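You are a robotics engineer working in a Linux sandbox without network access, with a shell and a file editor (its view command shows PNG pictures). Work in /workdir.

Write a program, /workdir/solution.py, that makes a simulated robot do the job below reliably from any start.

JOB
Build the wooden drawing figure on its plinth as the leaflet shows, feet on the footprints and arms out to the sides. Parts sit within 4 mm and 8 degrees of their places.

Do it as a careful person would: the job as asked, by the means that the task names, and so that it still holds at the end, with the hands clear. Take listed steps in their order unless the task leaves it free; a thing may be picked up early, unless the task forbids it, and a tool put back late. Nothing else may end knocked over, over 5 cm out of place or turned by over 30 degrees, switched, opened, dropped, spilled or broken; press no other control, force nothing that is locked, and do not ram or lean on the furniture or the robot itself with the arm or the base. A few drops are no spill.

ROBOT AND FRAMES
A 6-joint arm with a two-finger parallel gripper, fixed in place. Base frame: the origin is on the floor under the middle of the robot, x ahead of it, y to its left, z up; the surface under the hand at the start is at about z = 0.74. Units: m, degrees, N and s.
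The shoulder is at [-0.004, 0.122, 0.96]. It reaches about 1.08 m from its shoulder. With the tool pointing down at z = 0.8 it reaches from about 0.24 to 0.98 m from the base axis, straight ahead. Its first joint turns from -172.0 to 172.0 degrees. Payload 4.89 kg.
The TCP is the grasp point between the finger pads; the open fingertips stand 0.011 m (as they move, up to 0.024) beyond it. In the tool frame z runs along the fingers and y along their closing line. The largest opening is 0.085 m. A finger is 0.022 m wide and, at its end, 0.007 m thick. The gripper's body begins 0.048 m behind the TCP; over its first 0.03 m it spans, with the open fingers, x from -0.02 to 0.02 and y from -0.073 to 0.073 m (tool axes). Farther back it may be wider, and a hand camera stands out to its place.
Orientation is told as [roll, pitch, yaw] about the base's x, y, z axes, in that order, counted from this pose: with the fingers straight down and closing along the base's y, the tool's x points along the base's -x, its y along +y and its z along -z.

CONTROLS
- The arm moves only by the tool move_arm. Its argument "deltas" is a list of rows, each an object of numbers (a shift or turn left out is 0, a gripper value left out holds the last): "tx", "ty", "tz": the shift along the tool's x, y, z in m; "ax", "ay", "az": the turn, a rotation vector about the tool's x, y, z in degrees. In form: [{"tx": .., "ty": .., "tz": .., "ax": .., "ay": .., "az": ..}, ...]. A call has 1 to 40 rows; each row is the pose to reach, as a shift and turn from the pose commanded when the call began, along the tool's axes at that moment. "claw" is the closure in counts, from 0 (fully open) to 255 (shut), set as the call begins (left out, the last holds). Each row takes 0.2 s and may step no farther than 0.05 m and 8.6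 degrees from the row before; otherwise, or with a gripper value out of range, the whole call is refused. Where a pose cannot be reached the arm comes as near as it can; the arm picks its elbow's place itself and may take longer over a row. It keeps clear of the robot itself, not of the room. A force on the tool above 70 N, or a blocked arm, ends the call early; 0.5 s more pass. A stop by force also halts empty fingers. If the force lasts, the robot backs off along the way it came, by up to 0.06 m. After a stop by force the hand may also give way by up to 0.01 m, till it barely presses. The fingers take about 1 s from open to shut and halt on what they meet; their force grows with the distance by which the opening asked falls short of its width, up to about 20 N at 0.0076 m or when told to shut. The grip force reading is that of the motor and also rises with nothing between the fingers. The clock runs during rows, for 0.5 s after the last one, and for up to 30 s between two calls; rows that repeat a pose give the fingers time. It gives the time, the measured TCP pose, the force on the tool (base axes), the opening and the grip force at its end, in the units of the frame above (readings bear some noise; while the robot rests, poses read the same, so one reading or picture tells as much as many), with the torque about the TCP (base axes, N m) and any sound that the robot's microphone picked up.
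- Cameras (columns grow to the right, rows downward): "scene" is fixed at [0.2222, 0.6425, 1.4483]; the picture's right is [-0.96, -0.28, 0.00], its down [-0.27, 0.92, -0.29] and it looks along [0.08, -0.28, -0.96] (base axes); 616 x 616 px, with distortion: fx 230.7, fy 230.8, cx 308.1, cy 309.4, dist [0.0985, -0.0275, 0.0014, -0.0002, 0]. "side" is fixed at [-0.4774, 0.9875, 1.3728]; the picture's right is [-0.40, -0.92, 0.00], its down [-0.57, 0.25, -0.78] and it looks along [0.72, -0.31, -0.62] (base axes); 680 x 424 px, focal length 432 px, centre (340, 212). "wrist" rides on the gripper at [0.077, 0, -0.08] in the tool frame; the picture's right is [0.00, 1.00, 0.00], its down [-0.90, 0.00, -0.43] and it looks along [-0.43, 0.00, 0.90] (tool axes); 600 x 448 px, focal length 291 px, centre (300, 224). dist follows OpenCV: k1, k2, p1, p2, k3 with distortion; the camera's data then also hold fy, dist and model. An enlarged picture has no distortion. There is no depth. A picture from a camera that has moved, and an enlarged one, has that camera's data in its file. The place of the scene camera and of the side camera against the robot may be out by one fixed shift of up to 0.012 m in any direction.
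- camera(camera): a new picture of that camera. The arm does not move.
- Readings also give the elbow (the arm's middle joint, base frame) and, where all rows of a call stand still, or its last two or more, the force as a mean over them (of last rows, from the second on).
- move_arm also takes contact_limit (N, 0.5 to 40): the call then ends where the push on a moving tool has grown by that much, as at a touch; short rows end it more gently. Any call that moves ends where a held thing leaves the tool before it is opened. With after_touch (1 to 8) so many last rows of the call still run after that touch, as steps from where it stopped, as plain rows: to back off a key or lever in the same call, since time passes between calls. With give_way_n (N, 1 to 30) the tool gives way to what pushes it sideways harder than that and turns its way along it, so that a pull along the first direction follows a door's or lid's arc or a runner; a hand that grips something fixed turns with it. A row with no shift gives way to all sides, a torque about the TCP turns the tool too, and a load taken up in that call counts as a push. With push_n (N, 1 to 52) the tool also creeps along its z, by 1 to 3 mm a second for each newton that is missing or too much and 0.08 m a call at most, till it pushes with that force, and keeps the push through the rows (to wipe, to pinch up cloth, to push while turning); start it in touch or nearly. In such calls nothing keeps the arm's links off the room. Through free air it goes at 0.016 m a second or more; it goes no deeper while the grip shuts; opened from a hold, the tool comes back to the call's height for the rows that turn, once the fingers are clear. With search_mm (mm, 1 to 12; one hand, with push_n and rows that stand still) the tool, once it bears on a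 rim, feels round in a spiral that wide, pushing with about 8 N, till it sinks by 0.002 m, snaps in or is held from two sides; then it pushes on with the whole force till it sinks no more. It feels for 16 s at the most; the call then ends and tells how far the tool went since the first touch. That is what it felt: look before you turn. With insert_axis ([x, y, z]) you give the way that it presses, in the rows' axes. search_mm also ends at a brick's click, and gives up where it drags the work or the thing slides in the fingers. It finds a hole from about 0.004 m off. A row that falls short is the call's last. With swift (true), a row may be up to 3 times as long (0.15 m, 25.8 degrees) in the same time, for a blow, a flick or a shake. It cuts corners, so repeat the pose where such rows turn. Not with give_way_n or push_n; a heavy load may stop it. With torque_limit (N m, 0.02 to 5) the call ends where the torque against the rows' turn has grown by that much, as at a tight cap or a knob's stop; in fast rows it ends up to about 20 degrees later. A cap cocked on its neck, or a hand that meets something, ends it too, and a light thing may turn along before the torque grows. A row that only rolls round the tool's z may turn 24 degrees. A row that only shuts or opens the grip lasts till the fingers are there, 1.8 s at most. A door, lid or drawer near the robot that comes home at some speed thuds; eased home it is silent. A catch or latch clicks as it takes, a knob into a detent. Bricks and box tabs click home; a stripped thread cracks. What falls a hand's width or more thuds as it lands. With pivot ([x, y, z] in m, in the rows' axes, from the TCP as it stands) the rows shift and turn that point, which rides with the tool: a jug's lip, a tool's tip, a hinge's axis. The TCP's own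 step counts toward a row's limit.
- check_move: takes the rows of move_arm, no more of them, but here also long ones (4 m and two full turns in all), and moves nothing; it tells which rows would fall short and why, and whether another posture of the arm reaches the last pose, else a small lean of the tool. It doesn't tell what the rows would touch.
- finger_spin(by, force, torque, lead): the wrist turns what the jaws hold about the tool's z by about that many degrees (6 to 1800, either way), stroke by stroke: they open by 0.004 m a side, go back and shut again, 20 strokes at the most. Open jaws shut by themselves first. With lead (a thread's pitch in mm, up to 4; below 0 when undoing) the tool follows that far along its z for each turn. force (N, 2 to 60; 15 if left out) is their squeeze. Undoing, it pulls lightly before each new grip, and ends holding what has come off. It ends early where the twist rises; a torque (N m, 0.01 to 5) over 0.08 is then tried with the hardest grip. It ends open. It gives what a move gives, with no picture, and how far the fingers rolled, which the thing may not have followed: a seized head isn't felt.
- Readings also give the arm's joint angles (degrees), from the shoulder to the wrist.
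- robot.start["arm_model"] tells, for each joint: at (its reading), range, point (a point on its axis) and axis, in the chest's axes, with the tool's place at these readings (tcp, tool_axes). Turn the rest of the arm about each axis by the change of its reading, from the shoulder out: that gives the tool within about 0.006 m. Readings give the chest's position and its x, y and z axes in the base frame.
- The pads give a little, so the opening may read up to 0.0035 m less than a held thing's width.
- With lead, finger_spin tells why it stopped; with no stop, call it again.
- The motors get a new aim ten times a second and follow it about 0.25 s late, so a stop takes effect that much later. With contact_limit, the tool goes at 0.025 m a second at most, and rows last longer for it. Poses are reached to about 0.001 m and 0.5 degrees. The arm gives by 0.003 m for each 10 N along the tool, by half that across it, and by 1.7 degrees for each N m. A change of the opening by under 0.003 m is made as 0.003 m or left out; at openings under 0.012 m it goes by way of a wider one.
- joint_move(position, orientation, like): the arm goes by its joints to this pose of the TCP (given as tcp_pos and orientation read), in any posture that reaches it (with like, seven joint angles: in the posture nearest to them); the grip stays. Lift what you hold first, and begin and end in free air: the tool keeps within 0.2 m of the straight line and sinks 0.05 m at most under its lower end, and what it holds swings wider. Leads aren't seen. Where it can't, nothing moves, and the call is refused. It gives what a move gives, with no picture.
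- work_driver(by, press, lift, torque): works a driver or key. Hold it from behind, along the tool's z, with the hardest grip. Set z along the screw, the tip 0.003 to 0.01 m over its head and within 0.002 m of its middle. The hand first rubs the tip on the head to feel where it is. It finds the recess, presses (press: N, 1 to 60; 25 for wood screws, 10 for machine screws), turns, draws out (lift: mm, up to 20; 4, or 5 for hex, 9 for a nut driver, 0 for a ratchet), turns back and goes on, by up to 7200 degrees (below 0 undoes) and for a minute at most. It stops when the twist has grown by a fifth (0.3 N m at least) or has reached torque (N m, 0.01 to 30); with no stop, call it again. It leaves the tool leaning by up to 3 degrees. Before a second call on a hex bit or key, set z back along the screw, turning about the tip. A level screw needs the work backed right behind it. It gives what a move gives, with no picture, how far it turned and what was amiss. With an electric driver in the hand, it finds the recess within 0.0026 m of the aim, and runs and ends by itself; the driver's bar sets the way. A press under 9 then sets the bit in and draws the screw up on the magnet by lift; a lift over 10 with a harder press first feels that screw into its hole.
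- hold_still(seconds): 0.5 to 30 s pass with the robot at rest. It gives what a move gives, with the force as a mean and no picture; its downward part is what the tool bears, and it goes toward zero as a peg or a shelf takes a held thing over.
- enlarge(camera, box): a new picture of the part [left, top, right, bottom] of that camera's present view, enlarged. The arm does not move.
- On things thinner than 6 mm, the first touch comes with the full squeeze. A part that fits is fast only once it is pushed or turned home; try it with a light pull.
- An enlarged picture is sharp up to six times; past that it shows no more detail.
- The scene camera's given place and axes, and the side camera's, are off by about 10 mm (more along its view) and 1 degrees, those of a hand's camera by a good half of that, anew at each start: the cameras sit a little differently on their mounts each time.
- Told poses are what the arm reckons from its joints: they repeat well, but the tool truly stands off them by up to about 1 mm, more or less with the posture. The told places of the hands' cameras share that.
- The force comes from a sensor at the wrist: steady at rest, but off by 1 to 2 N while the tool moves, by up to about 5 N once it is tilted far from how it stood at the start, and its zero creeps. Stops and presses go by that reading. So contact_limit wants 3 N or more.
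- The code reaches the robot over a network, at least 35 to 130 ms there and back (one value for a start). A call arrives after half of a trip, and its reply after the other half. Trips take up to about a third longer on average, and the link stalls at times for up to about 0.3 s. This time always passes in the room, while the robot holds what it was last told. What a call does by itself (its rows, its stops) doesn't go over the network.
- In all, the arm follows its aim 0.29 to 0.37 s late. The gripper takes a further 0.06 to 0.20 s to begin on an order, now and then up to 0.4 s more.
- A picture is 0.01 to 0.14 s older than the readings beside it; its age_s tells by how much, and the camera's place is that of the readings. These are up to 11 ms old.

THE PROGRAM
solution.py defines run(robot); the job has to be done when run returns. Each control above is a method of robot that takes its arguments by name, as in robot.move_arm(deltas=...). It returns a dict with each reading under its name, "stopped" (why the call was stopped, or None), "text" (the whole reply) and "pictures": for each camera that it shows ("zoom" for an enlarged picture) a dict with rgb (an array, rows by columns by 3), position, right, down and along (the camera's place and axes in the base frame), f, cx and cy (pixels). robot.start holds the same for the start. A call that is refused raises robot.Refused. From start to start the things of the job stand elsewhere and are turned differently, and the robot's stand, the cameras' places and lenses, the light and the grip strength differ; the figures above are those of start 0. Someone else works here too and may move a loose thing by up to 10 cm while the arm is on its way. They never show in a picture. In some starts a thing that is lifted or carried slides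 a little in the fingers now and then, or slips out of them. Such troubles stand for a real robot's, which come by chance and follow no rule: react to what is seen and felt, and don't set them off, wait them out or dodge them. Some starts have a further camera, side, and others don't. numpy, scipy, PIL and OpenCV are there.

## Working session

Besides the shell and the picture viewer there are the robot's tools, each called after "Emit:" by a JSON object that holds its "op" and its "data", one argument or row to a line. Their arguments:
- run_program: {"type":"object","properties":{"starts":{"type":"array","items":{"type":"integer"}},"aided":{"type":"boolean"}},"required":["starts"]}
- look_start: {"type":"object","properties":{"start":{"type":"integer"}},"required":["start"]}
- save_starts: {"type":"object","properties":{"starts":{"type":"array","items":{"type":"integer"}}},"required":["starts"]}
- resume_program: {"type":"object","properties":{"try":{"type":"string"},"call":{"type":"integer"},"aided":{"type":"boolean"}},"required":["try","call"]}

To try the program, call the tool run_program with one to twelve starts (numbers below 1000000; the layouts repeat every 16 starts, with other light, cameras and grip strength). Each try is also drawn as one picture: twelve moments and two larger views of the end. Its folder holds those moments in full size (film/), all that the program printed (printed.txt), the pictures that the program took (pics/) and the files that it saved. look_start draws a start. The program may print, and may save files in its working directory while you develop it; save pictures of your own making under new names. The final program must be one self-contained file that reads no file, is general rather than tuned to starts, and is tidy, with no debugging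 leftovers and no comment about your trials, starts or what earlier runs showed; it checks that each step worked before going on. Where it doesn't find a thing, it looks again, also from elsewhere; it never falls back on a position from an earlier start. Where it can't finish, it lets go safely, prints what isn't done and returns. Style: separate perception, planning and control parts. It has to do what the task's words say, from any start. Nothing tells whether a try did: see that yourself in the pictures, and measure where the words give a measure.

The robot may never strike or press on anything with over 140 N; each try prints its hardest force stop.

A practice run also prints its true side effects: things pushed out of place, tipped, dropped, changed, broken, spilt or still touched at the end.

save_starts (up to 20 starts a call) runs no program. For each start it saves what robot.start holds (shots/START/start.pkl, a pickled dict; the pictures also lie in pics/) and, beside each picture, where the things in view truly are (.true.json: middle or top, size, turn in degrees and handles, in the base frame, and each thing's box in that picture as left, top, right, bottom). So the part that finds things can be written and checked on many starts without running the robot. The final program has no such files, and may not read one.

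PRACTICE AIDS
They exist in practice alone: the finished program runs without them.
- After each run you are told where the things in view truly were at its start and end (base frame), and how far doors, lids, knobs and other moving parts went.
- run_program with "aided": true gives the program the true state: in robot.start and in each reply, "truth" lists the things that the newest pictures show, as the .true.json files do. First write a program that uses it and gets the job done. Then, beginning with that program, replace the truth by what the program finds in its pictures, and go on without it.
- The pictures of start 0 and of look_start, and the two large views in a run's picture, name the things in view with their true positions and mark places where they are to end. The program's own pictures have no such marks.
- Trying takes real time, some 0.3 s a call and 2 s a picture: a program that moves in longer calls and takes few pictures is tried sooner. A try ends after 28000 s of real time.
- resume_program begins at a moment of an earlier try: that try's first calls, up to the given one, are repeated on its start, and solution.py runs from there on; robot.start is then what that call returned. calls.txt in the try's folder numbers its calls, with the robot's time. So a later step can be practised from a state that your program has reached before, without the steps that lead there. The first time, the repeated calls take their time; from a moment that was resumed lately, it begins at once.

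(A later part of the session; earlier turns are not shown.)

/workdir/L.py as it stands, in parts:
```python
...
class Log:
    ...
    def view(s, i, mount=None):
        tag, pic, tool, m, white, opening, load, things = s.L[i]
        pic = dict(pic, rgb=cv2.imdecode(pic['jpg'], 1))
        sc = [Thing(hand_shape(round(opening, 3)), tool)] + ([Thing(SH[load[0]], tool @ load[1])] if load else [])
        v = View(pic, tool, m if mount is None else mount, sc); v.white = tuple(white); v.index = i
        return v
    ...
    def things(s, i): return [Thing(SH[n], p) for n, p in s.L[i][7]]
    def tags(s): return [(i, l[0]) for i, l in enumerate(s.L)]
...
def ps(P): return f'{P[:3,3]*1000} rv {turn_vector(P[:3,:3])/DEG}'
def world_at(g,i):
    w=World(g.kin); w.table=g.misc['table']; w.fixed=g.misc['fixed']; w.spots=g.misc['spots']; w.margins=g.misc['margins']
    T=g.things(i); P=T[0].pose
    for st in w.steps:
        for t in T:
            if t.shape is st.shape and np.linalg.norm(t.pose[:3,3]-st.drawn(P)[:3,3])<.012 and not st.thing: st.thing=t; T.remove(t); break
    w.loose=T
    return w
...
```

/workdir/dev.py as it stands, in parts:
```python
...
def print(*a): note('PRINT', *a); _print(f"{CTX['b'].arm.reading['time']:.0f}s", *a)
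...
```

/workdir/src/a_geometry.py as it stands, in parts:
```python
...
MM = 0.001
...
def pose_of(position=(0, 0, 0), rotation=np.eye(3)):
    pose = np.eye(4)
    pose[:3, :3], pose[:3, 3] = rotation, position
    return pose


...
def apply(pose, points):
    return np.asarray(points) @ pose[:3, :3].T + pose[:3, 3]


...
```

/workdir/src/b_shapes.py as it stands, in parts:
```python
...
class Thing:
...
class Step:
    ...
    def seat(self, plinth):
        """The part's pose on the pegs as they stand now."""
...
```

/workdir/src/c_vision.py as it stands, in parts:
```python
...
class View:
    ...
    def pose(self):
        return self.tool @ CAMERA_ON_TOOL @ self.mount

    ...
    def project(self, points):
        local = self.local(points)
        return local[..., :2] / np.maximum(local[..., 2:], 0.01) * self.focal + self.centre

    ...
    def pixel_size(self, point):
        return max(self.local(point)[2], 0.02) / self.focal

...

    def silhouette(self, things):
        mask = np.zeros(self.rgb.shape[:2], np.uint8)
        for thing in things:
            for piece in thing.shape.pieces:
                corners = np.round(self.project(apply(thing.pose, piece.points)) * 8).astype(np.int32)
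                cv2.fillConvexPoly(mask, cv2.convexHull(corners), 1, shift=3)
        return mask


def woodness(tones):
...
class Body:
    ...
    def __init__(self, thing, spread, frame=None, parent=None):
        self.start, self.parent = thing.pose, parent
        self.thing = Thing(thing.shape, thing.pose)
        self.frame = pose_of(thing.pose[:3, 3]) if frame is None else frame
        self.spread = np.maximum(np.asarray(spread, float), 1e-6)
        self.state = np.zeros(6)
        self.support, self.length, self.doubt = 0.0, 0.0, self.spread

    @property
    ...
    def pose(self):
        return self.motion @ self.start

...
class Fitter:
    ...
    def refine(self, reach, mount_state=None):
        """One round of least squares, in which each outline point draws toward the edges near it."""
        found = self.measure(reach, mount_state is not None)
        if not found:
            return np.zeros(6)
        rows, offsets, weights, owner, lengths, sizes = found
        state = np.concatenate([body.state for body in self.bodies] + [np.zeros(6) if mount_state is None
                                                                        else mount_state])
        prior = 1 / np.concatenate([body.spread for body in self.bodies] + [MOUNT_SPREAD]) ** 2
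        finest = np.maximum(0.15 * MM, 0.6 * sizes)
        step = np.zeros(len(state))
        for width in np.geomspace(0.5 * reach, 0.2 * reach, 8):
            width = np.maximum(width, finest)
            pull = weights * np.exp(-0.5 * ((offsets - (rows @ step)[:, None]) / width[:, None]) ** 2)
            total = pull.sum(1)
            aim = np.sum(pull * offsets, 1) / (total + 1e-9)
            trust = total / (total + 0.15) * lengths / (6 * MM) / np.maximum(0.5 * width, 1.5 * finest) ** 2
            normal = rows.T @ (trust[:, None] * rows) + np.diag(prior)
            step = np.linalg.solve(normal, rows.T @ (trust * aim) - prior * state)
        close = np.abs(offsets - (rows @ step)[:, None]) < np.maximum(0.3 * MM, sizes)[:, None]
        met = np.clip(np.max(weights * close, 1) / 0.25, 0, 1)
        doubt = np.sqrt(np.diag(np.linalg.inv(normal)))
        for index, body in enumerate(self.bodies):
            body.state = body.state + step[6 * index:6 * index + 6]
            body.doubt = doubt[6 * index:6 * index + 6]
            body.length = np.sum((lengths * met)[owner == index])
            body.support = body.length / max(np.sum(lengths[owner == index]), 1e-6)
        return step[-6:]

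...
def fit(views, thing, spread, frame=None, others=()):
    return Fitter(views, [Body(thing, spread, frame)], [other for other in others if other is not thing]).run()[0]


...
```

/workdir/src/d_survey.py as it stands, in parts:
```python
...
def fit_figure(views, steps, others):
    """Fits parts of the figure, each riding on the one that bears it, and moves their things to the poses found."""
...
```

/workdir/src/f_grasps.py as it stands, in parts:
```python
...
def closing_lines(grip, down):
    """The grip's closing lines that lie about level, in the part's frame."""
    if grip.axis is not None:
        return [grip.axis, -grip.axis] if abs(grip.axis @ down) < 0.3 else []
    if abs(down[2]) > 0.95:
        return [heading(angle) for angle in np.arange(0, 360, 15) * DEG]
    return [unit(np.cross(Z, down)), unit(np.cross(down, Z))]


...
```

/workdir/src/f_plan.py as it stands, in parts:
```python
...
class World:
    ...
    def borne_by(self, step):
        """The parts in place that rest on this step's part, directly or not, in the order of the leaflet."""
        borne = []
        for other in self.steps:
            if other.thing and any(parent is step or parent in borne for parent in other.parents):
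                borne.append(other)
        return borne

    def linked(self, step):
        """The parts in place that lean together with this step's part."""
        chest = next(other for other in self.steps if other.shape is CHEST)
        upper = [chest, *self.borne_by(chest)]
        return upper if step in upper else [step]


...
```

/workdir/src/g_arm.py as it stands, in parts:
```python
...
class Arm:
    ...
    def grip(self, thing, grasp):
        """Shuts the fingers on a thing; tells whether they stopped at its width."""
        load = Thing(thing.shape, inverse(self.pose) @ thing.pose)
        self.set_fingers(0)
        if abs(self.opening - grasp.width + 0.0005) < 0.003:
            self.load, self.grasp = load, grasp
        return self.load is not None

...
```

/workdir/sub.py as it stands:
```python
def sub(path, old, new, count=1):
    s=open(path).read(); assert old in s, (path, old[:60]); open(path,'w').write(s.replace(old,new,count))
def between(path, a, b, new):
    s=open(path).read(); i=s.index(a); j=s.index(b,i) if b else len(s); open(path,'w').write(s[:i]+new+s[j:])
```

View /workdir/v/a.png

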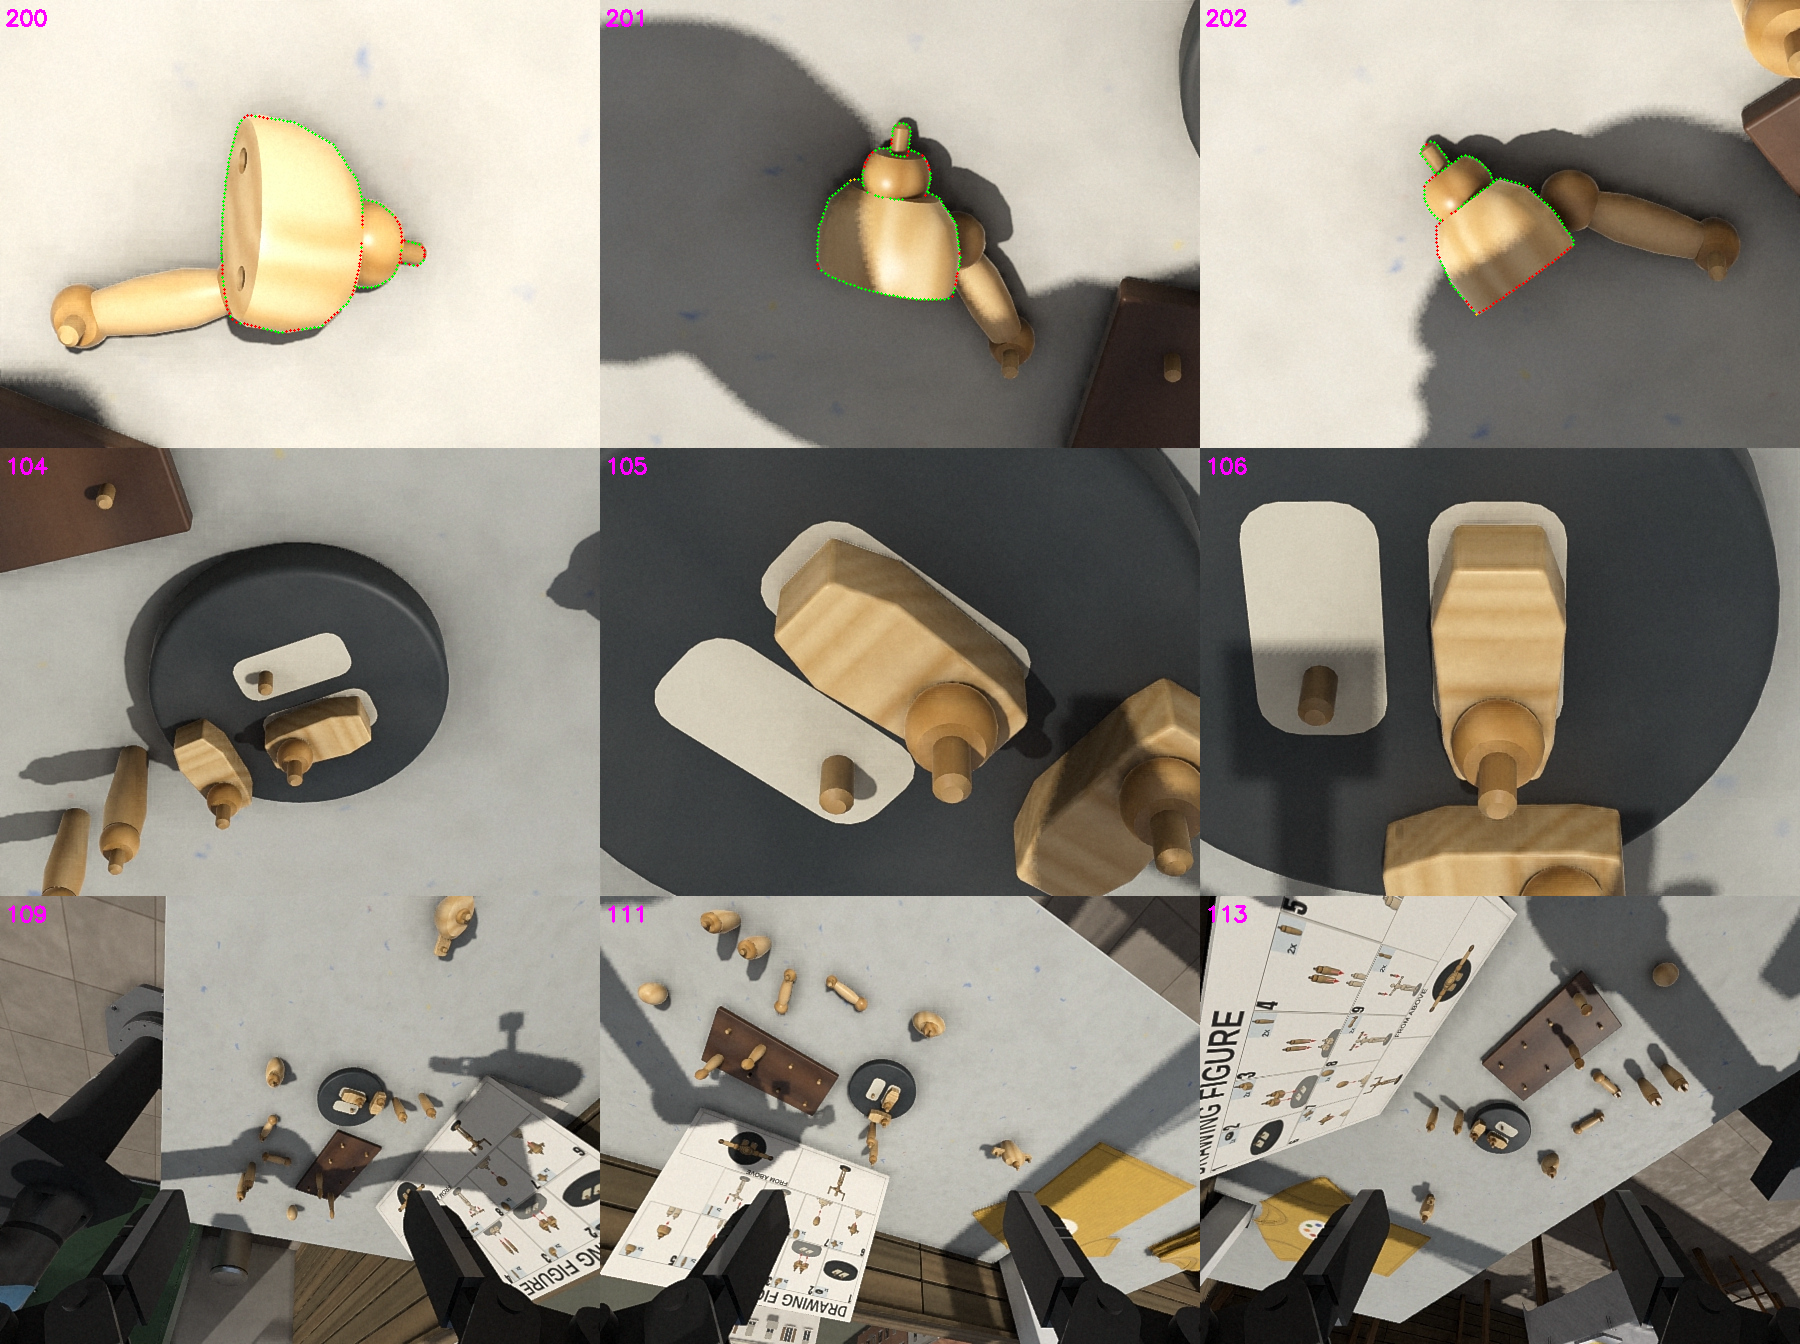

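```bash
cd /workdir && python3 - <<'EOF'
from sub import *
p='src/c_vision.py'
sub(p,'''    def silhouette(self, things):
        mask = np.zeros(self.rgb.shape[:2], np.uint8)
        for thing in things:
            for piece in thing.shape.pieces:
                corners = np.round(self.project(apply(thing.pose, piece.points)) * 8).astype(np.int32)
                cv2.fillConvexPoly(mask, cv2.convexHull(corners), 1, shift=3)
        return mask
''','''    def silhouette(self, things):
        """The pixels that the things cover. The plinth's disc is left out, since parts may lie on it."""
        mask = np.zeros(self.rgb.shape[:2], np.uint8)
        for thing in things:
            for piece in (piece for piece in thing.shape.pieces if piece.look == "wood"):
                corners = np.round(self.project(apply(thing.pose, piece.points)) * 8).astype(np.int32)
                cv2.fillConvexPoly(mask, cv2.convexHull(corners), 1, shift=3)
        return mask
''')
sub(p,'''        self.support, self.length, self.doubt = 0.0, 0.0, self.spread
''','''        self.support = self.presence = 0.0  # the shares of its outline that meet an edge closely, and roughly
        self.length = 0.0  # of the outline that meets an edge
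''')
between(p,'''        close = np.abs(offsets''','''        return step[-6:]''','''        misses = np.abs(offsets - (rows @ step)[:, None]) / np.maximum(0.3 * MM, sizes)[:, None]
        closely, roughly = (np.clip(np.max(weights * (misses < most), 1) / 0.25, 0, 1) * lengths for most in (1, 2.5))
        for index, body in enumerate(self.bodies):
            body.state = body.state + step[6 * index:6 * index + 6]
            body.length, whole = closely[owner == index].sum(), lengths[owner == index].sum() + 1e-6
            body.support, body.presence = body.length / whole, roughly[owner == index].sum() / whole
''')
sub('src/f_grasps.py','if abs(grip.axis @ down) < 0.3 else []','if abs(grip.axis @ down) < 0.65 else []')
EOF
grep -n "\.doubt\b" src/*.py dev.py; cat > q.py <<'EOF'
# presence / support of figure fits, for present parts and for parts that are not there
from L import *
import re
P=[];A=[]
for r in sys.argv[1].split(','):
    g=Log(r); seen=set()
    for l in open(f'runs/{r}/notes.txt'):
        m=re.match(r'\[\d+\|(\d+)\]\s+fig \[([\d, ]+)\] ',l)
        if not m or m[2] in seen: continue
        seen.add(m[2]); ids=eval('['+m[2]+']'); tag=g.L[ids[0]][0]
        if 'aim' in tag: continue
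        views=[g.view(i) for i in ids]; w=world_at(g,ids[0])
        tops=[s for s in w.steps[1:] if s.thing and not w.borne_by(s)]
        if not tops: continue
        if 'fit_on' in tag: tops=[min(tops,key=lambda s:np.linalg.norm(s.thing.middle-apply(views[0].tool,Z*.06)+0*Z) if len(tops)>1 else 0)]
        steps=[s for s in w.steps if any(s in w.linked(t) for t in tops)]
        B=fit_figure(views,steps,w.things())
        for s,b in B.items():
            if s in tops or 'front' in tag: P.append((round(b.presence,2),round(b.support,2),round(b.length*1000),r[4:],ids[0],s.name,tag.split('/')[1]))
        for s in w.open_steps:
            if all(p.thing for p in s.parents) and any(p in steps for p in s.parents):
                b=fit(views,Thing(s.shape,s.seat(w.plinth)),[1.5*MM,1.5*MM,MM,.08,.08,.08],others=w.things())
                if b.length>0.0: A.append((round(b.presence,2),round(b.support,2),round(b.length*1000),r[4:],ids[0],s.name,tag.split('/')[1]))
f=lambda x:' '.join(map(str,x))
print(len(P),'present, lowest'); [print('  ',f(x)) for x in sorted(P)[:14]]
print(len(A),'absent, highest'); [print('  ',f(x)) for x in sorted(A)[::-1][:14]]
EOF
(OMP_NUM_THREADS=1 python3 q.py 019_start100,019_start96,019_start97,016_start33 > o1.txt & OMP_NUM_THREADS=1 python3 q.py 017_start102,017_start103,016_start47,016_start34 > o2.txt; wait); cat o1.txt o2.txt
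```

```text
82 present, lowest
   0.7 0.57 371 start100 461 pelvis front_views
   0.7 0.61 408 start100 318 pelvis front_views
   0.71 0.61 407 start100 391 pelvis front_views
   0.89 0.52 301 start100 315 right upper arm front_views
   0.9 0.58 338 start100 285 right upper arm front_views
   0.91 0.5 390 start100 315 chest front_views
   0.91 0.56 327 start100 271 right upper arm front_views
   0.92 0.54 208 start100 268 right upper arm fit_on
   0.92 0.56 437 start100 271 chest front_views
   0.92 0.71 236 start100 315 head front_views
   0.92 0.71 648 start100 211 chest fit_on
   0.93 0.6 462 start100 285 chest front_views
   0.94 0.59 552 start100 249 chest front_views
   0.95 0.73 853 start100 218 chest front_views
65 absent, highest
   0.84 0.75 304 start100 318 chest front_views
   0.79 0.58 241 start100 391 chest front_views
   0.76 0.57 234 start100 461 chest front_views
   0.55 0.45 96 start100 81 right shin fit_on
   0.55 0.44 97 start33 71 right shin fit_on
   0.54 0.42 53 start33 89 right thigh fit_on
   0.54 0.32 17 start100 242 left upper arm fit_on
   0.53 0.44 36 start96 104 right thigh fit_on
   0.51 0.39 82 start97 68 right shin fit_on
   0.49 0.37 51 start100 124 right thigh fit_on
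   0.48 0.39 46 start97 114 right thigh fit_on
   0.48 0.37 71 start96 68 right shin fit_on
   0.47 0.35 40 start33 116 pelvis fit_on
   0.44 0.34 69 start96 76 right shin front_views
85 present, lowest
   0.96 0.81 179 start103 276 left forearm fit_on
   0.96 0.88 831 start47 135 chest fit_on
   0.96 0.9 203 start47 144 head fit_on
   0.96 0.96 69 start102 182 right thigh fit_on
   0.97 0.74 435 start103 244 left upper arm front_views
   0.97 0.75 712 start34 154 chest front_views
   0.97 0.78 624 start102 249 chest front_views
   0.97 0.83 772 start34 139 chest fit_on
   0.97 0.85 786 start102 200 chest fit_on
   0.97 0.86 287 start103 244 head front_views
   0.97 0.91 203 start102 232 head fit_on
   0.97 0.91 484 start34 130 pelvis fit_on
   0.97 0.92 306 start34 154 head front_views
   0.97 0.93 389 start47 108 right thigh fit_on
53 absent, highest
   0.64 0.51 25 start47 144 left upper arm fit_on
   0.57 0.47 107 start103 72 right shin fit_on
   0.57 0.42 36 start34 148 right upper arm fit_on
   0.56 0.47 60 start103 90 right thigh fit_on
   0.56 0.43 55 start102 122 right thigh fit_on
   0.55 0.47 82 start34 68 right shin fit_on
   0.54 0.41 34 start47 90 right thigh fit_on
   0.52 0.42 94 start47 72 right shin fit_on
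   0.52 0.4 46 start103 161 pelvis fit_on
   0.51 0.33 46 start34 139 left upper arm fit_on
   0.5 0.42 52 start34 94 right thigh fit_on
   0.47 0.36 78 start102 78 right shin fit_on
   0.43 0.3 8 start103 210 left upper arm fit_on
   0.43 0.26 78 start102 241 right forearm fit_on
```

```bash
cd /workdir && cat > q.py <<'EOF'
from L import *
for r in ('019_start100','019_start97','016_start33','016_start47'):
    g=Log(r); ids=[i for i,t in g.tags() if 'first_look' in t and g.L[i][1]['f']>400 and 'find_p' not in t]
    last=next(i for i,t in g.tags() if 'take' in t); P=g.things(last)[0]; m=g.L[last][3]; print(r,ps(m))
    for i in ids:
        v=g.view(i,m); v.white=g.L[last][4]; b0=fit([v],P,[1e-6]*6); 
        b=fit([v],P,[.001,.001,.001,0,0,0],pose_of(P.pose[:3,3],v.pose[:3,:3]))
        print('  ',i,'d %.2f'%np.linalg.norm(v.pose[:3,3]-P.pose[:3,3]),'px %.2f'%(1000*v.pixel_size(P.middle)),round(b0.support,2),round(b0.presence,2),'own',round(b.support,2),round(b.presence,2),b.state[:3]*1000)
EOF
python3 q.py
```

```text
019_start100 [ 5.04  2.84 -9.43] rv [ 0.25 -0.67  0.29]
   7 d 0.50 px 0.42 0.55 0.64 own 0.58 0.64 [-0.12 -0.05  0.12]
   9 d 0.53 px 0.40 0.38 0.9 own 0.76 0.95 [-0.08 -0.69  1.66]
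   11 d 0.51 px 0.42 0.54 0.91 own 0.79 0.91 [ 0.4  -0.04  0.85]
   13 d 0.54 px 0.39 0.45 0.96 own 0.84 0.98 [0.46 0.36 1.2 ]
   15 d 0.50 px 0.41 0.7 0.99 own 0.9 0.98 [0.19 0.23 1.05]
   17 d 0.55 px 0.39 0.65 0.96 own 0.73 0.95 [-0.32  0.19  0.12]
   19 d 0.51 px 0.42 0.41 0.9 own 0.76 0.9 [-0.69 -0.17  0.39]
   21 d 0.50 px 0.42 0.65 0.88 own 0.75 0.9 [-0.1  -0.41  0.58]
   22 d 0.26 px 0.39 0.4 0.86 own 0.77 0.9 [0.55 0.13 0.42]
   23 d 0.26 px 0.39 0.88 1.0 own 0.91 1.0 [ 0.15 -0.21  0.02]
   24 d 0.36 px 0.33 0.73 0.98 own 0.78 0.97 [-0.06  0.04 -0.64]
   25 d 0.26 px 0.39 0.64 1.0 own 0.93 1.0 [-0.47  0.02  0.26]
   26 d 0.26 px 0.39 0.41 0.91 own 0.83 0.91 [-0.33  0.62  0.68]
019_start97 [-5.36 -7.23 -7.33] rv [-0.   -0.3   0.11]
   3 d 0.48 px 0.43 0.51 0.94 own 0.76 0.95 [ 0.57 -0.15  0.03]
   5 d 0.52 px 0.41 0.62 0.99 own 0.9 0.99 [ 0.56 -0.17  1.02]
   7 d 0.50 px 0.42 0.77 0.97 own 0.93 0.98 [-0.27  0.06  0.67]
   9 d 0.55 px 0.39 0.45 0.94 own 0.85 0.98 [-0.55  0.32  1.68]
   11 d 0.50 px 0.41 0.6 0.96 own 0.79 0.97 [-0.12 -0.27  1.11]
   13 d 0.55 px 0.38 0.51 0.95 own 0.81 1.0 [0.17 0.57 1.65]
   15 d 0.50 px 0.41 0.77 0.97 own 0.84 0.97 [0.33 0.06 0.47]
   17 d 0.48 px 0.43 0.71 0.93 own 0.8 0.93 [-0.31 -0.08  0.21]
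   18 d 0.26 px 0.39 0.78 0.93 own 0.77 0.92 [-0.1  -0.05 -0.05]
   19 d 0.26 px 0.38 0.7 0.93 own 0.75 0.93 [0.11 0.25 0.23]
   20 d 0.37 px 0.31 0.81 0.94 own 0.79 0.94 [ 0.05 -0.07  0.75]
   21 d 0.26 px 0.39 0.87 0.97 own 0.87 0.97 [-0.01 -0.17 -0.02]
   22 d 0.26 px 0.40 0.74 0.94 own 0.75 0.95 [ 0.06  0.03 -0.06]
016_start33 [-1.78  6.46  0.38] rv [ 0.44  1.04 -0.52]Traceback (most recent call last):
  File "/workdir/q.py", line 6, in <module>
    v=g.view(i,m); v.white=g.L[last][4]; b0=fit([v],P,[1e-6]*6);
                                            ~~~^^^^^^^^^^^^^^^^
  File "sol", line 668, in fit
  File "sol", line 663, in run
  File "sol", line 629, in refine
  File "sol", line 612, in measure
  File "sol", line 521, in find_edges
  File "sol", line 521, in <genexpr>
  File "sol", line 414, in tones
TypeError: unhashable type: 'numpy.ndarray'
```

```bash
cd /workdir && ls && wc -l src/*.py && cat build.sh && cat src/h_scout.py
```

```text
L.py
build.sh
cal0.py
d1.py
d2.py
d3.py
d4.py
d5.py
d6.py
d7.py
d8.py
d9.py
dev.py
drop.py
e1.py
e2.py
e3.py
exp1.py
exp2.py
exp3.py
exp4.py
exp4r.py
exp5.py
exp6.py
exp7.py
exp8.py
exp9.py
exp_common.py
fit0.py
lib0.py
mount004.npy
o1.txt
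o2.txt
old
pics
q.py
rect0.py
runs
sf.py
shape0.py
shape1.py
shots
show.py
solution.py
src
start0
sub.py
t1.py
t2.py
t3.py
v
    97 src/a_geometry.py
   268 src/b_shapes.py
   316 src/c_vision.py
   346 src/d_survey.py
   192 src/e_kinematics.py
   219 src/f_grasps.py
   238 src/f_plan.py
   120 src/g_arm.py
   194 src/h_scout.py
   213 src/i_builder.py
  2203 total
#!/bin/bash
cd /workdir; cat src/*.py "$@" > solution.py; python3 -c "import solution"
# ======================================================================================
# Control, part 2: going to look, and keeping what is known of the table up to date
# ======================================================================================

class Scout:
    HIGH = 0.41  # above the table; clear of the leaflet and of the finished figure

    def __init__(self, arm, world):
        self.arm, self.world = arm, world

    def travel(self, goal, opening=None):
        """Goes to a tool pose round all that is known, and sets empty fingers to the opening on the way."""
        arm = self.arm
        way = self.world.space().route(arm.aim, goal, max(opening or 0, arm.opening), arm.load)
        arm.follow(way, **({} if opening is None else {"claw": arm.claw_for(opening)}))

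    def tour(self, poses, opening=None):
        """Visits those of the poses that can be reached safely; yields the number of each on arrival."""
        for number, pose in enumerate(poses):
            if self.world.space().clearance(pose, max(opening or 0, self.arm.opening), self.arm.load) > Space.TIGHT:
                try:
                    self.travel(pose, opening)
                except NoWay:
                    continue
                yield number

    def views_from(self, poses, points, opening=None, margin=1.15):
        views = [self.arm.look(points, margin) for _ in self.tour(poses, opening)]
        if not views:
            raise Trouble("there is no place to look from")
        return views

    def rise(self, radius=None):
        """Takes the hand up above everything, if asked also to a radius from the robot, and opens it there."""
        aim, kinematics = self.arm.aim, self.world.kinematics
        out = (aim[:3, 3] - kinematics.base) * (1, 1, 0)
        place = kinematics.base * (1, 1, 0) + unit(out) * (radius or np.linalg.norm(out)) + Z * (self.world.table + self.HIGH)
        bearings = (yaw_of(aim @ pose_of(rotation=TOOL_DOWN)), outward_bearing(kinematics, place))
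        poses = (kinematics.nearest_reached(pose_of(place, turn(Z * bearing) @ TOOL_DOWN)) for bearing in bearings)
        if next(self.tour([pose for pose in poses if pose is not None]), None) is None:
            raise Trouble("there is no clear way up")
        if not self.arm.load:
            self.arm.set_fingers(WIDEST)

    def withdraw(self):
        self.rise(0.45)

    def find_plinth(self):
        """Looks all round, from here and then from farther to each side, until the plinth shows."""
        kinematics, table = self.world.kinematics, self.world.table
        here = self.arm.aim[:3, 3] - kinematics.base
        places = [kinematics.base + turn(Z * pan * DEG) @ here for pan in (0, 35, -35, 70, -70)]
        poses = [pose_of(place, turn(Z * (outward_bearing(kinematics, place) + turned * DEG)) @ TOOL_DOWN)
                 for place in places for turned in (0, 80, 155, -80)]
        for _ in self.tour(poses):
            for place in plinth_places(self.arm.look(), table):
                body = fit_plinth([self.arm.look(PLINTH.points * 1.3 + place)], place)
                if body.support > 0.58:
                    return Thing(PLINTH, body.pose)
        raise Trouble("the plinth is nowhere to be seen")

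    def first_look(self):
        """Finds the plinth, calibrates the camera on it, and maps the table."""
        arm, world = self.arm, self.world
        self.rise()
        plinth = self.find_plinth()
        centre, rim_points = (*plinth.pose[:2, 3], world.table), apply(plinth.pose, PLINTH.points * 1.2)
        pairs = [(arm.look(), arm.look(rim_points))
                 for _ in self.tour(ring_round(world.kinematics, np.array(centre), 0.36, 8))]
        views, close = (list(some) for some in zip(*pairs))
        arm.white = table_white(views, plinth.pose)
        for view in views + close:
            view.white = arm.white
        for last in (False, True):
            arm.mount, body = calibrate(close, plinth)
            plinth, world.table = Thing(PLINTH, body.pose), body.pose[2, 3]
            for view in views:
                view.mount = arm.mount
            world.leaflet = [leaflet for leaflet in [find_leaflet(stereo_points(views), world.table)] if leaflet]
            world.fixed = np.concatenate([np.zeros((0, 3))] + [apply(leaflet.pose, leaflet.shape.skin(8 * MM))
                                                               for leaflet in world.leaflet])
            if not last:
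                close += self.views_from(calibration_poses(world.kinematics, plinth.middle), rim_points)
        if body.support < 0.5:
            arm.mount = np.eye(4)
            raise Trouble("the camera could not be calibrated")
        world.steps[0].thing = plinth
        self.find_parts(views, plinth.pose[:3, 3])
        low, world.spots, top = survey_ground(views, world.table, world.things(), world.things() + world.leaflet)
        world.fixed, world.margins = np.r_[world.fixed, low], inset(world.spots[:, :2], top)

    def find_parts(self, views, centre):
        """Finds missing parts in wide views, and goes back to those views' places to tell them apart close up."""
        world = self.world
        for _ in range(3):
            known = world.things() + world.leaflet
            shapes = list(dict.fromkeys(world.missing))
            guesses = list(Finder(views, world.table, known, shapes).run(centre, 0.6)) if shapes else []
            rough = [some[0] for some in guesses]
            chosen = [telling_views(views, thing, known + rough) for thing in rough]
            visits, close = [view for view in views[::-1] if any(view in some for some in chosen)], [[] for _ in rough]
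            for number in self.tour([view.tool for view in visits]):
                for thing, wanted, taken in zip(rough, chosen, close):
                    if visits[number] in wanted:
                        taken.append(self.arm.look(thing.middle + 0.045 * np.r_[np.eye(3), -np.eye(3)]))
            found = share_out([identify(taken, some, known + [thing for thing in rough if thing is not some[0]])
                               for taken, some in zip(close, guesses) if len(taken) > 1], world.missing)
            world.loose += found
            if not found:
                return

    def search(self, centre):
        """Looks round a point, forgets loose parts that aren't where they were, and finds missing ones."""
        world = self.world
        centre = np.array((*centre[:2], world.table))
        views = [self.arm.look() for _ in self.tour(ring_round(world.kinematics, centre, self.HIGH, 7), WIDEST)]
        world.loose = [thing for thing in world.loose if still_there(views, thing, world.things(thing))]
        self.find_parts(views, centre)

    def review(self, lost_at):
        """Checks the whole table anew, and searches farther afield while a part is missing."""
        world = self.world
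        self.rise()
        self.check_plinth()
        self.check_figure()
        plinth = world.plinth[:3, 3]
        self.search(plinth)
        afield = [plinth + 0.4 * heading(yaw_of(world.plinth) + angle * DEG) for angle in (-90, -30, -150, 20, 160)]
        for centre in [lost_at] + sorted(afield, key=lambda point: np.linalg.norm(point - lost_at)):
            if world.missing:
                self.search(centre)

    def front_views(self, points):
        """Close views of a piece of the figure from in front."""
        middle, ahead = (points.min(0) + points.max(0)) / 2, yaw_of(self.world.plinth) + np.pi / 2
        poses = (looking_at(middle, 0.27, ahead + turned * DEG, 12 * DEG) for turned in (-50, 0, 50))
        return self.views_from([pose for pose in map(self.world.kinematics.nearest_reached, poses) if pose is not None],
                               points)

    def check_plinth(self):
        """Makes sure of the plinth's place; if it has been moved, the figure has gone with it."""
        world, plinth = self.world, self.world.steps[0].thing
        outward = outward_bearing(world.kinematics, plinth.middle)
        views = self.views_from([looking_at(plinth.middle, 0.5, outward + turned * DEG, 12 * DEG) for turned in (-40, 40)],
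                                apply(plinth.pose, PLINTH.points * 1.3))
        body = fit(views, plinth, [4 * MM, 4 * MM, 0.3 * MM, 0, 0, 0.03], others=world.things())
        if body.support < 0.45:
            self.rise()
            found = self.find_plinth()
            body = fit_plinth(self.views_from(ring_round(world.kinematics, found.pose[:3, 3], self.HIGH, 3), found.points),
                              found.pose[:3, 3])
        if body.support > 0.45 and gap(body.pose, plinth.pose)[0] > 2 * MM:
            motion = body.pose @ inverse(plinth.pose)
            for thing in world.figure:
                thing.pose = motion @ thing.pose

    def check_figure(self):
        """Looks at the figure's topmost parts, and counts those that aren't there as not done."""
        world = self.world
        while tops := [step for step in world.steps[1:] if step.thing and not world.borne_by(step)]:
            steps = [step for step in world.steps if any(step in world.linked(top) for top in tops)]
            views = self.front_views(np.concatenate([step.thing.points for step in steps]))
            for step, body in fit_figure(views, steps, world.things()).items():
                if step.thing and body.support < 0.5 and not self.find_turned(views, step):
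                    world.take_out(step)
            if all(step.thing for step in steps):
                return

    def find_turned(self, views, step):
        """Tells whether a part sits on its peg turned some other way, and notes how."""
        world, moved = self.world, [step, *self.world.borne_by(step)]
        others = world.things(*(other.thing for other in moved))
        most = 180 // step.shape.symmetry if step.shape.symmetry else 0
        turns = [step.thing.pose @ pose_of(rotation=turn(Z * angle * DEG)) for angle in range(-most, most + 1, 10)]
        body = max((fit(views, Thing(step.shape, pose), [1.5 * MM, 1.5 * MM, MM, 0.08, 0.08, 0.08], others=others)
                    for pose in turns), key=lambda body: body.support)
        if body.support < 0.62 or np.linalg.norm(body.pose[:3, 3] - step.socket) > 0.006:
            return False
        motion = body.pose @ inverse(step.thing.pose)
        for other in moved:
            other.thing.pose = motion @ other.thing.pose
        return True

    def locate(self, views, thing, doubt=1.0):
        """Refines a loose part's pose; it has to be there in the newest view, too."""
        others = self.world.things(thing)
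        body = fit_loose(views, thing, others, doubt)
        newest = fit_loose(views[-1:], Thing(thing.shape, body.pose), others, 0.1)
        if body.support < 0.65 or newest.support < 0.55:
            self.world.loose.remove(thing)
            raise Trouble(f"the {thing.shape.name} is not where it was")
        thing.pose = body.pose
```

```bash
cd /workdir && cat src/i_builder.py
```

```text
# ======================================================================================
# Control, part 3: the job
# ======================================================================================

class Builder:
    HOVER = 0.035
    DESCENT = (25, 20, 16, 13, 11, 9, 7, 5, 3, 1.5, 0)  # mm over the seat
    MOST_TROUBLES = 14
    MOST_IMPASSES = 3
    MOST_MOVES = 50

    def __init__(self, robot):
        self.arm, self.world = Arm(robot), World(Kinematics(robot.start))
        self.scout, self.planner = Scout(self.arm, self.world), Planner(self.world)
        self.doubt_at = None  # where something went wrong, until the table has been checked
        self.reviewed = True  # whether the table has been checked since the last move
        self.regrasps = Counter()
        self.corrections = self.impasses = self.moves = 0

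    def build(self):
        """Works until the figure stands or too much has gone wrong; tells whether it stands."""
        for _ in range(self.MOST_TROUBLES):
            try:
                while self.moves < self.MOST_MOVES and self.impasses < self.MOST_IMPASSES:
                    if not self.advance():
                        return True
            except Trouble as trouble:
                print(f"Trouble: {trouble}.")
                self.doubt_at = self.arm.pose[:3, 3] if self.doubt_at is None else self.doubt_at
        return False

    def advance(self):
        """Does the next thing that is due; tells whether there was one."""
        world = self.world
        if self.arm.load:
            self.set_aside()
        elif not world.steps[0].thing:
            self.scout.first_look()
            self.doubt_at = world.plinth[:3, 3] if world.missing else None
        elif self.doubt_at is not None:
            self.scout.review(self.doubt_at)
            self.doubt_at, self.reviewed = None, True
        elif world.open_steps:
            self.work_on(world.open_steps[0])
        else:
            return self.correct()
        return True

    def work_on(self, step):
        move = self.planner.early_move(step) or self.planner.next_move(step)
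        self.impasses = 0 if move else self.impasses + 1
        if move is None:
            raise Trouble(f"the {step.name} is missing or can't be taken")
        (self.carry_out if move.grasp.width else self.push)(move)

    def carry_out(self, move):
        self.moves += 1
        try:
            move = self.take(move)
        except Trouble:
            self.planner.failed.append(move.thing.pose @ move.grasp.tool)
            raise
        self.reviewed = False
        (self.fit_on if move.step else self.set_down)(move)

    def push(self, move):
        """Pushes a part along the table with the shut fingers; it has to be looked for afterwards."""
        arm, start = self.arm, move.thing.pose @ move.grasp.tool
        self.moves += 1
        self.planner.failed.append(start)
        self.scout.travel(backed_off(start), 0)
        arm.set_fingers(0)
        self.world.loose.remove(move.thing)
        self.doubt_at = move.goal[:3, 3]
        if arm.slide(start, stride=0.01, contact_limit=5):
            arm.slide(move.goal @ move.grasp.tool, stride=0.003, contact_limit=5)
        arm.slide(backed_off(arm.aim), stride=0.01)

    def take(self, move):
        """Looks at a part closely, grasps it and lifts it; gives the move as it stands after that look."""
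        arm, world, scout, thing = self.arm, self.world, self.scout, move.thing
        hover = backed_off(thing.pose @ move.grasp.tool)
        views = scout.views_from(viewpoints(world.space(), hover, move.grasp.opening), thing.points, move.grasp.opening)
        scout.locate(views, thing)
        move = self.planner.again(move, hover)
        scout.travel(backed_off(thing.pose @ move.grasp.tool), move.grasp.opening)
        if not self.reviewed and stray_wood(arm.look(), world.things() + world.leaflet, thing.middle):
            raise Trouble(f"something has come to lie beside the {thing.shape.name}")
        scout.locate(views + [arm.look(thing.points)], thing, 0.15)
        tool = thing.pose @ move.grasp.tool
        if not (arm.slide(tool, stride=0.01, contact_limit=6) and arm.grip(thing, move.grasp)):
            arm.set_fingers(move.grasp.opening)
            arm.slide(backed_off(tool))
            world.loose.remove(thing)
            raise Trouble(f"the fingers did not get the {thing.shape.name}")
        world.loose.remove(thing)
        arm.slide(shifted(tool, Z * LIFT), stride=0.006)
        return move

    def set_down(self, move):
        """Stands the held part on the table, feeling for the top."""
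        arm = self.arm
        self.scout.travel(shifted(move.goal @ inverse(arm.load.pose), Z * LIFT))
        self.check_grasp()
        tool = move.goal @ inverse(arm.load.pose)
        spare = min(hand_bottom(tool, arm.grasp.width) - self.world.table - MM, 0.003)
        if arm.slide(shifted(tool, Z * (0.008 - spare)), stride=0.006, contact_limit=4):
            arm.slide(shifted(tool, Z * -spare), stride=0.0007, contact_limit=3.5)
        self.world.loose.append(settled(arm.held, self.world.table))
        arm.release()
        arm.slide(backed_off(arm.aim), stride=0.008)

    def set_aside(self):
        """Puts the held part down in the open, to be taken afresh."""
        arm = self.arm
        grasp = replace(arm.grasp, tool=inverse(arm.load.pose))
        move = self.planner.staging(arm.held, grasp=grasp)
        if move is None:
            raise Trouble(f"there is no place to put the {arm.load.shape.name} down")
        self.set_down(move)

    def fit_on(self, move):
        """Lowers the held part onto its pegs, lets go, and checks that it sits there."""
        arm, world, step = self.arm, self.world, move.step
        spin = (inverse(step.seat(world.plinth)) @ move.goal)[:3, :3]

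        def tool_at(height):
            return step.seat(world.plinth) @ pose_of(Z * height, spin) @ inverse(arm.load.pose)

        for _ in range(3):
            self.aim(step, tool_at(self.HOVER))
            self.scout.travel(tool_at(0.03))
            if not self.check_grasp() and self.regrasps[step] < 3:
                print(f"The {step.name} has slid in the fingers.")
                self.regrasps[step] += 1
                return
            arm.send([tool_at(height * MM) for height in self.DESCENT], 2, contact_limit=9)
            if gap(arm.pose, tool_at(0))[0] < 0.003:
                break
            arm.slide(tool_at(self.HOVER), stride=0.005)
        else:
            raise Trouble(f"the {step.name} did not go onto its peg")
        step.thing = Thing(step.shape, step.seat(world.plinth))
        arm.release()
        arm.slide(backed_off(arm.aim), stride=0.01)
        views = self.scout.views_from(viewpoints(world.space(), arm.aim, arm.opening), self.focus(step))
        body = fit_figure(views, world.linked(step), world.things())[step]
        if body.support < 0.58 or np.linalg.norm(body.pose[:3, 3] - step.socket) > 0.0035:
            raise Trouble(f"the {step.name} may not sit on its peg")

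    def focus(self, step):
        """The points that a close picture of a part in place should take in."""
        steps = self.world.linked(step) if step.shape in (UPPER_ARM, FOREARM) else [step]
        return np.concatenate([other.thing.points for other in steps])

    def check_grasp(self):
        """Measures the part in the fingers; tells whether it sits there as it was taken."""
        arm = self.arm
        body, firm = fit_held(arm.look(arm.held.points, 1.3), arm.load)
        if body.support > 0.55:
            arm.load.pose = body.pose
        return firm

    def aim(self, step, hover):
        """Measures the pegs for the held part from beside its place."""
        arm, world = self.arm, self.world
        steps = [other for other in world.steps if any(other in world.linked(parent) for parent in step.parents)]
        bearers = np.concatenate([parent.thing.points for parent in step.parents])
        views = self.scout.views_from(viewpoints(world.space(), hover, arm.opening, arm.load),
                                      bearers[bearers[:, 2] > step.socket[2] - 0.06], margin=1.4)
        bodies = fit_figure(views, steps, world.things())
        if any(bodies[parent].support < 0.5 for parent in step.parents):
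            raise Trouble(f"the peg for the {step.name} is not where it was")

    def correct(self):
        """Checks the finished figure, and takes off a part that is turned too far; tells whether work is left."""
        world = self.world
        self.scout.check_figure()
        if world.open_steps:
            raise Trouble(f"the {world.open_steps[0].name} is not in its place")
        turned = [step for step in world.steps[1:] if step.yaw_error(world.plinth) > step.yaw_limit]
        if not turned or self.corrections > 2:
            return False
        self.corrections += 1
        print(f"The {turned[0].name} is turned and is set again.")
        for step in world.borne_by(turned[0])[::-1]:
            move = self.planner.staging(step.thing)
            if move is None:
                return False
            world.loose.append(step.thing)
            step.thing = None
            self.carry_out(move)
        world.loose.append(turned[0].thing)
        turned[0].thing = None
        return True

    def finish(self):
        """Leaves the hand empty and clear of everything, as far as that can be done safely."""
        for action in ([self.set_aside] if self.arm.load else []) + [self.scout.withdraw]:
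            try:
                action()
            except Trouble as trouble:
                print(f"Trouble: {trouble}.")


def run(robot):
    builder = Builder(robot)
    done = builder.build()
    builder.finish()
    if done:
        print("The figure is built.")
    else:
        print("Not done:", ", ".join(step.name for step in builder.world.open_steps) or "the last check")
```

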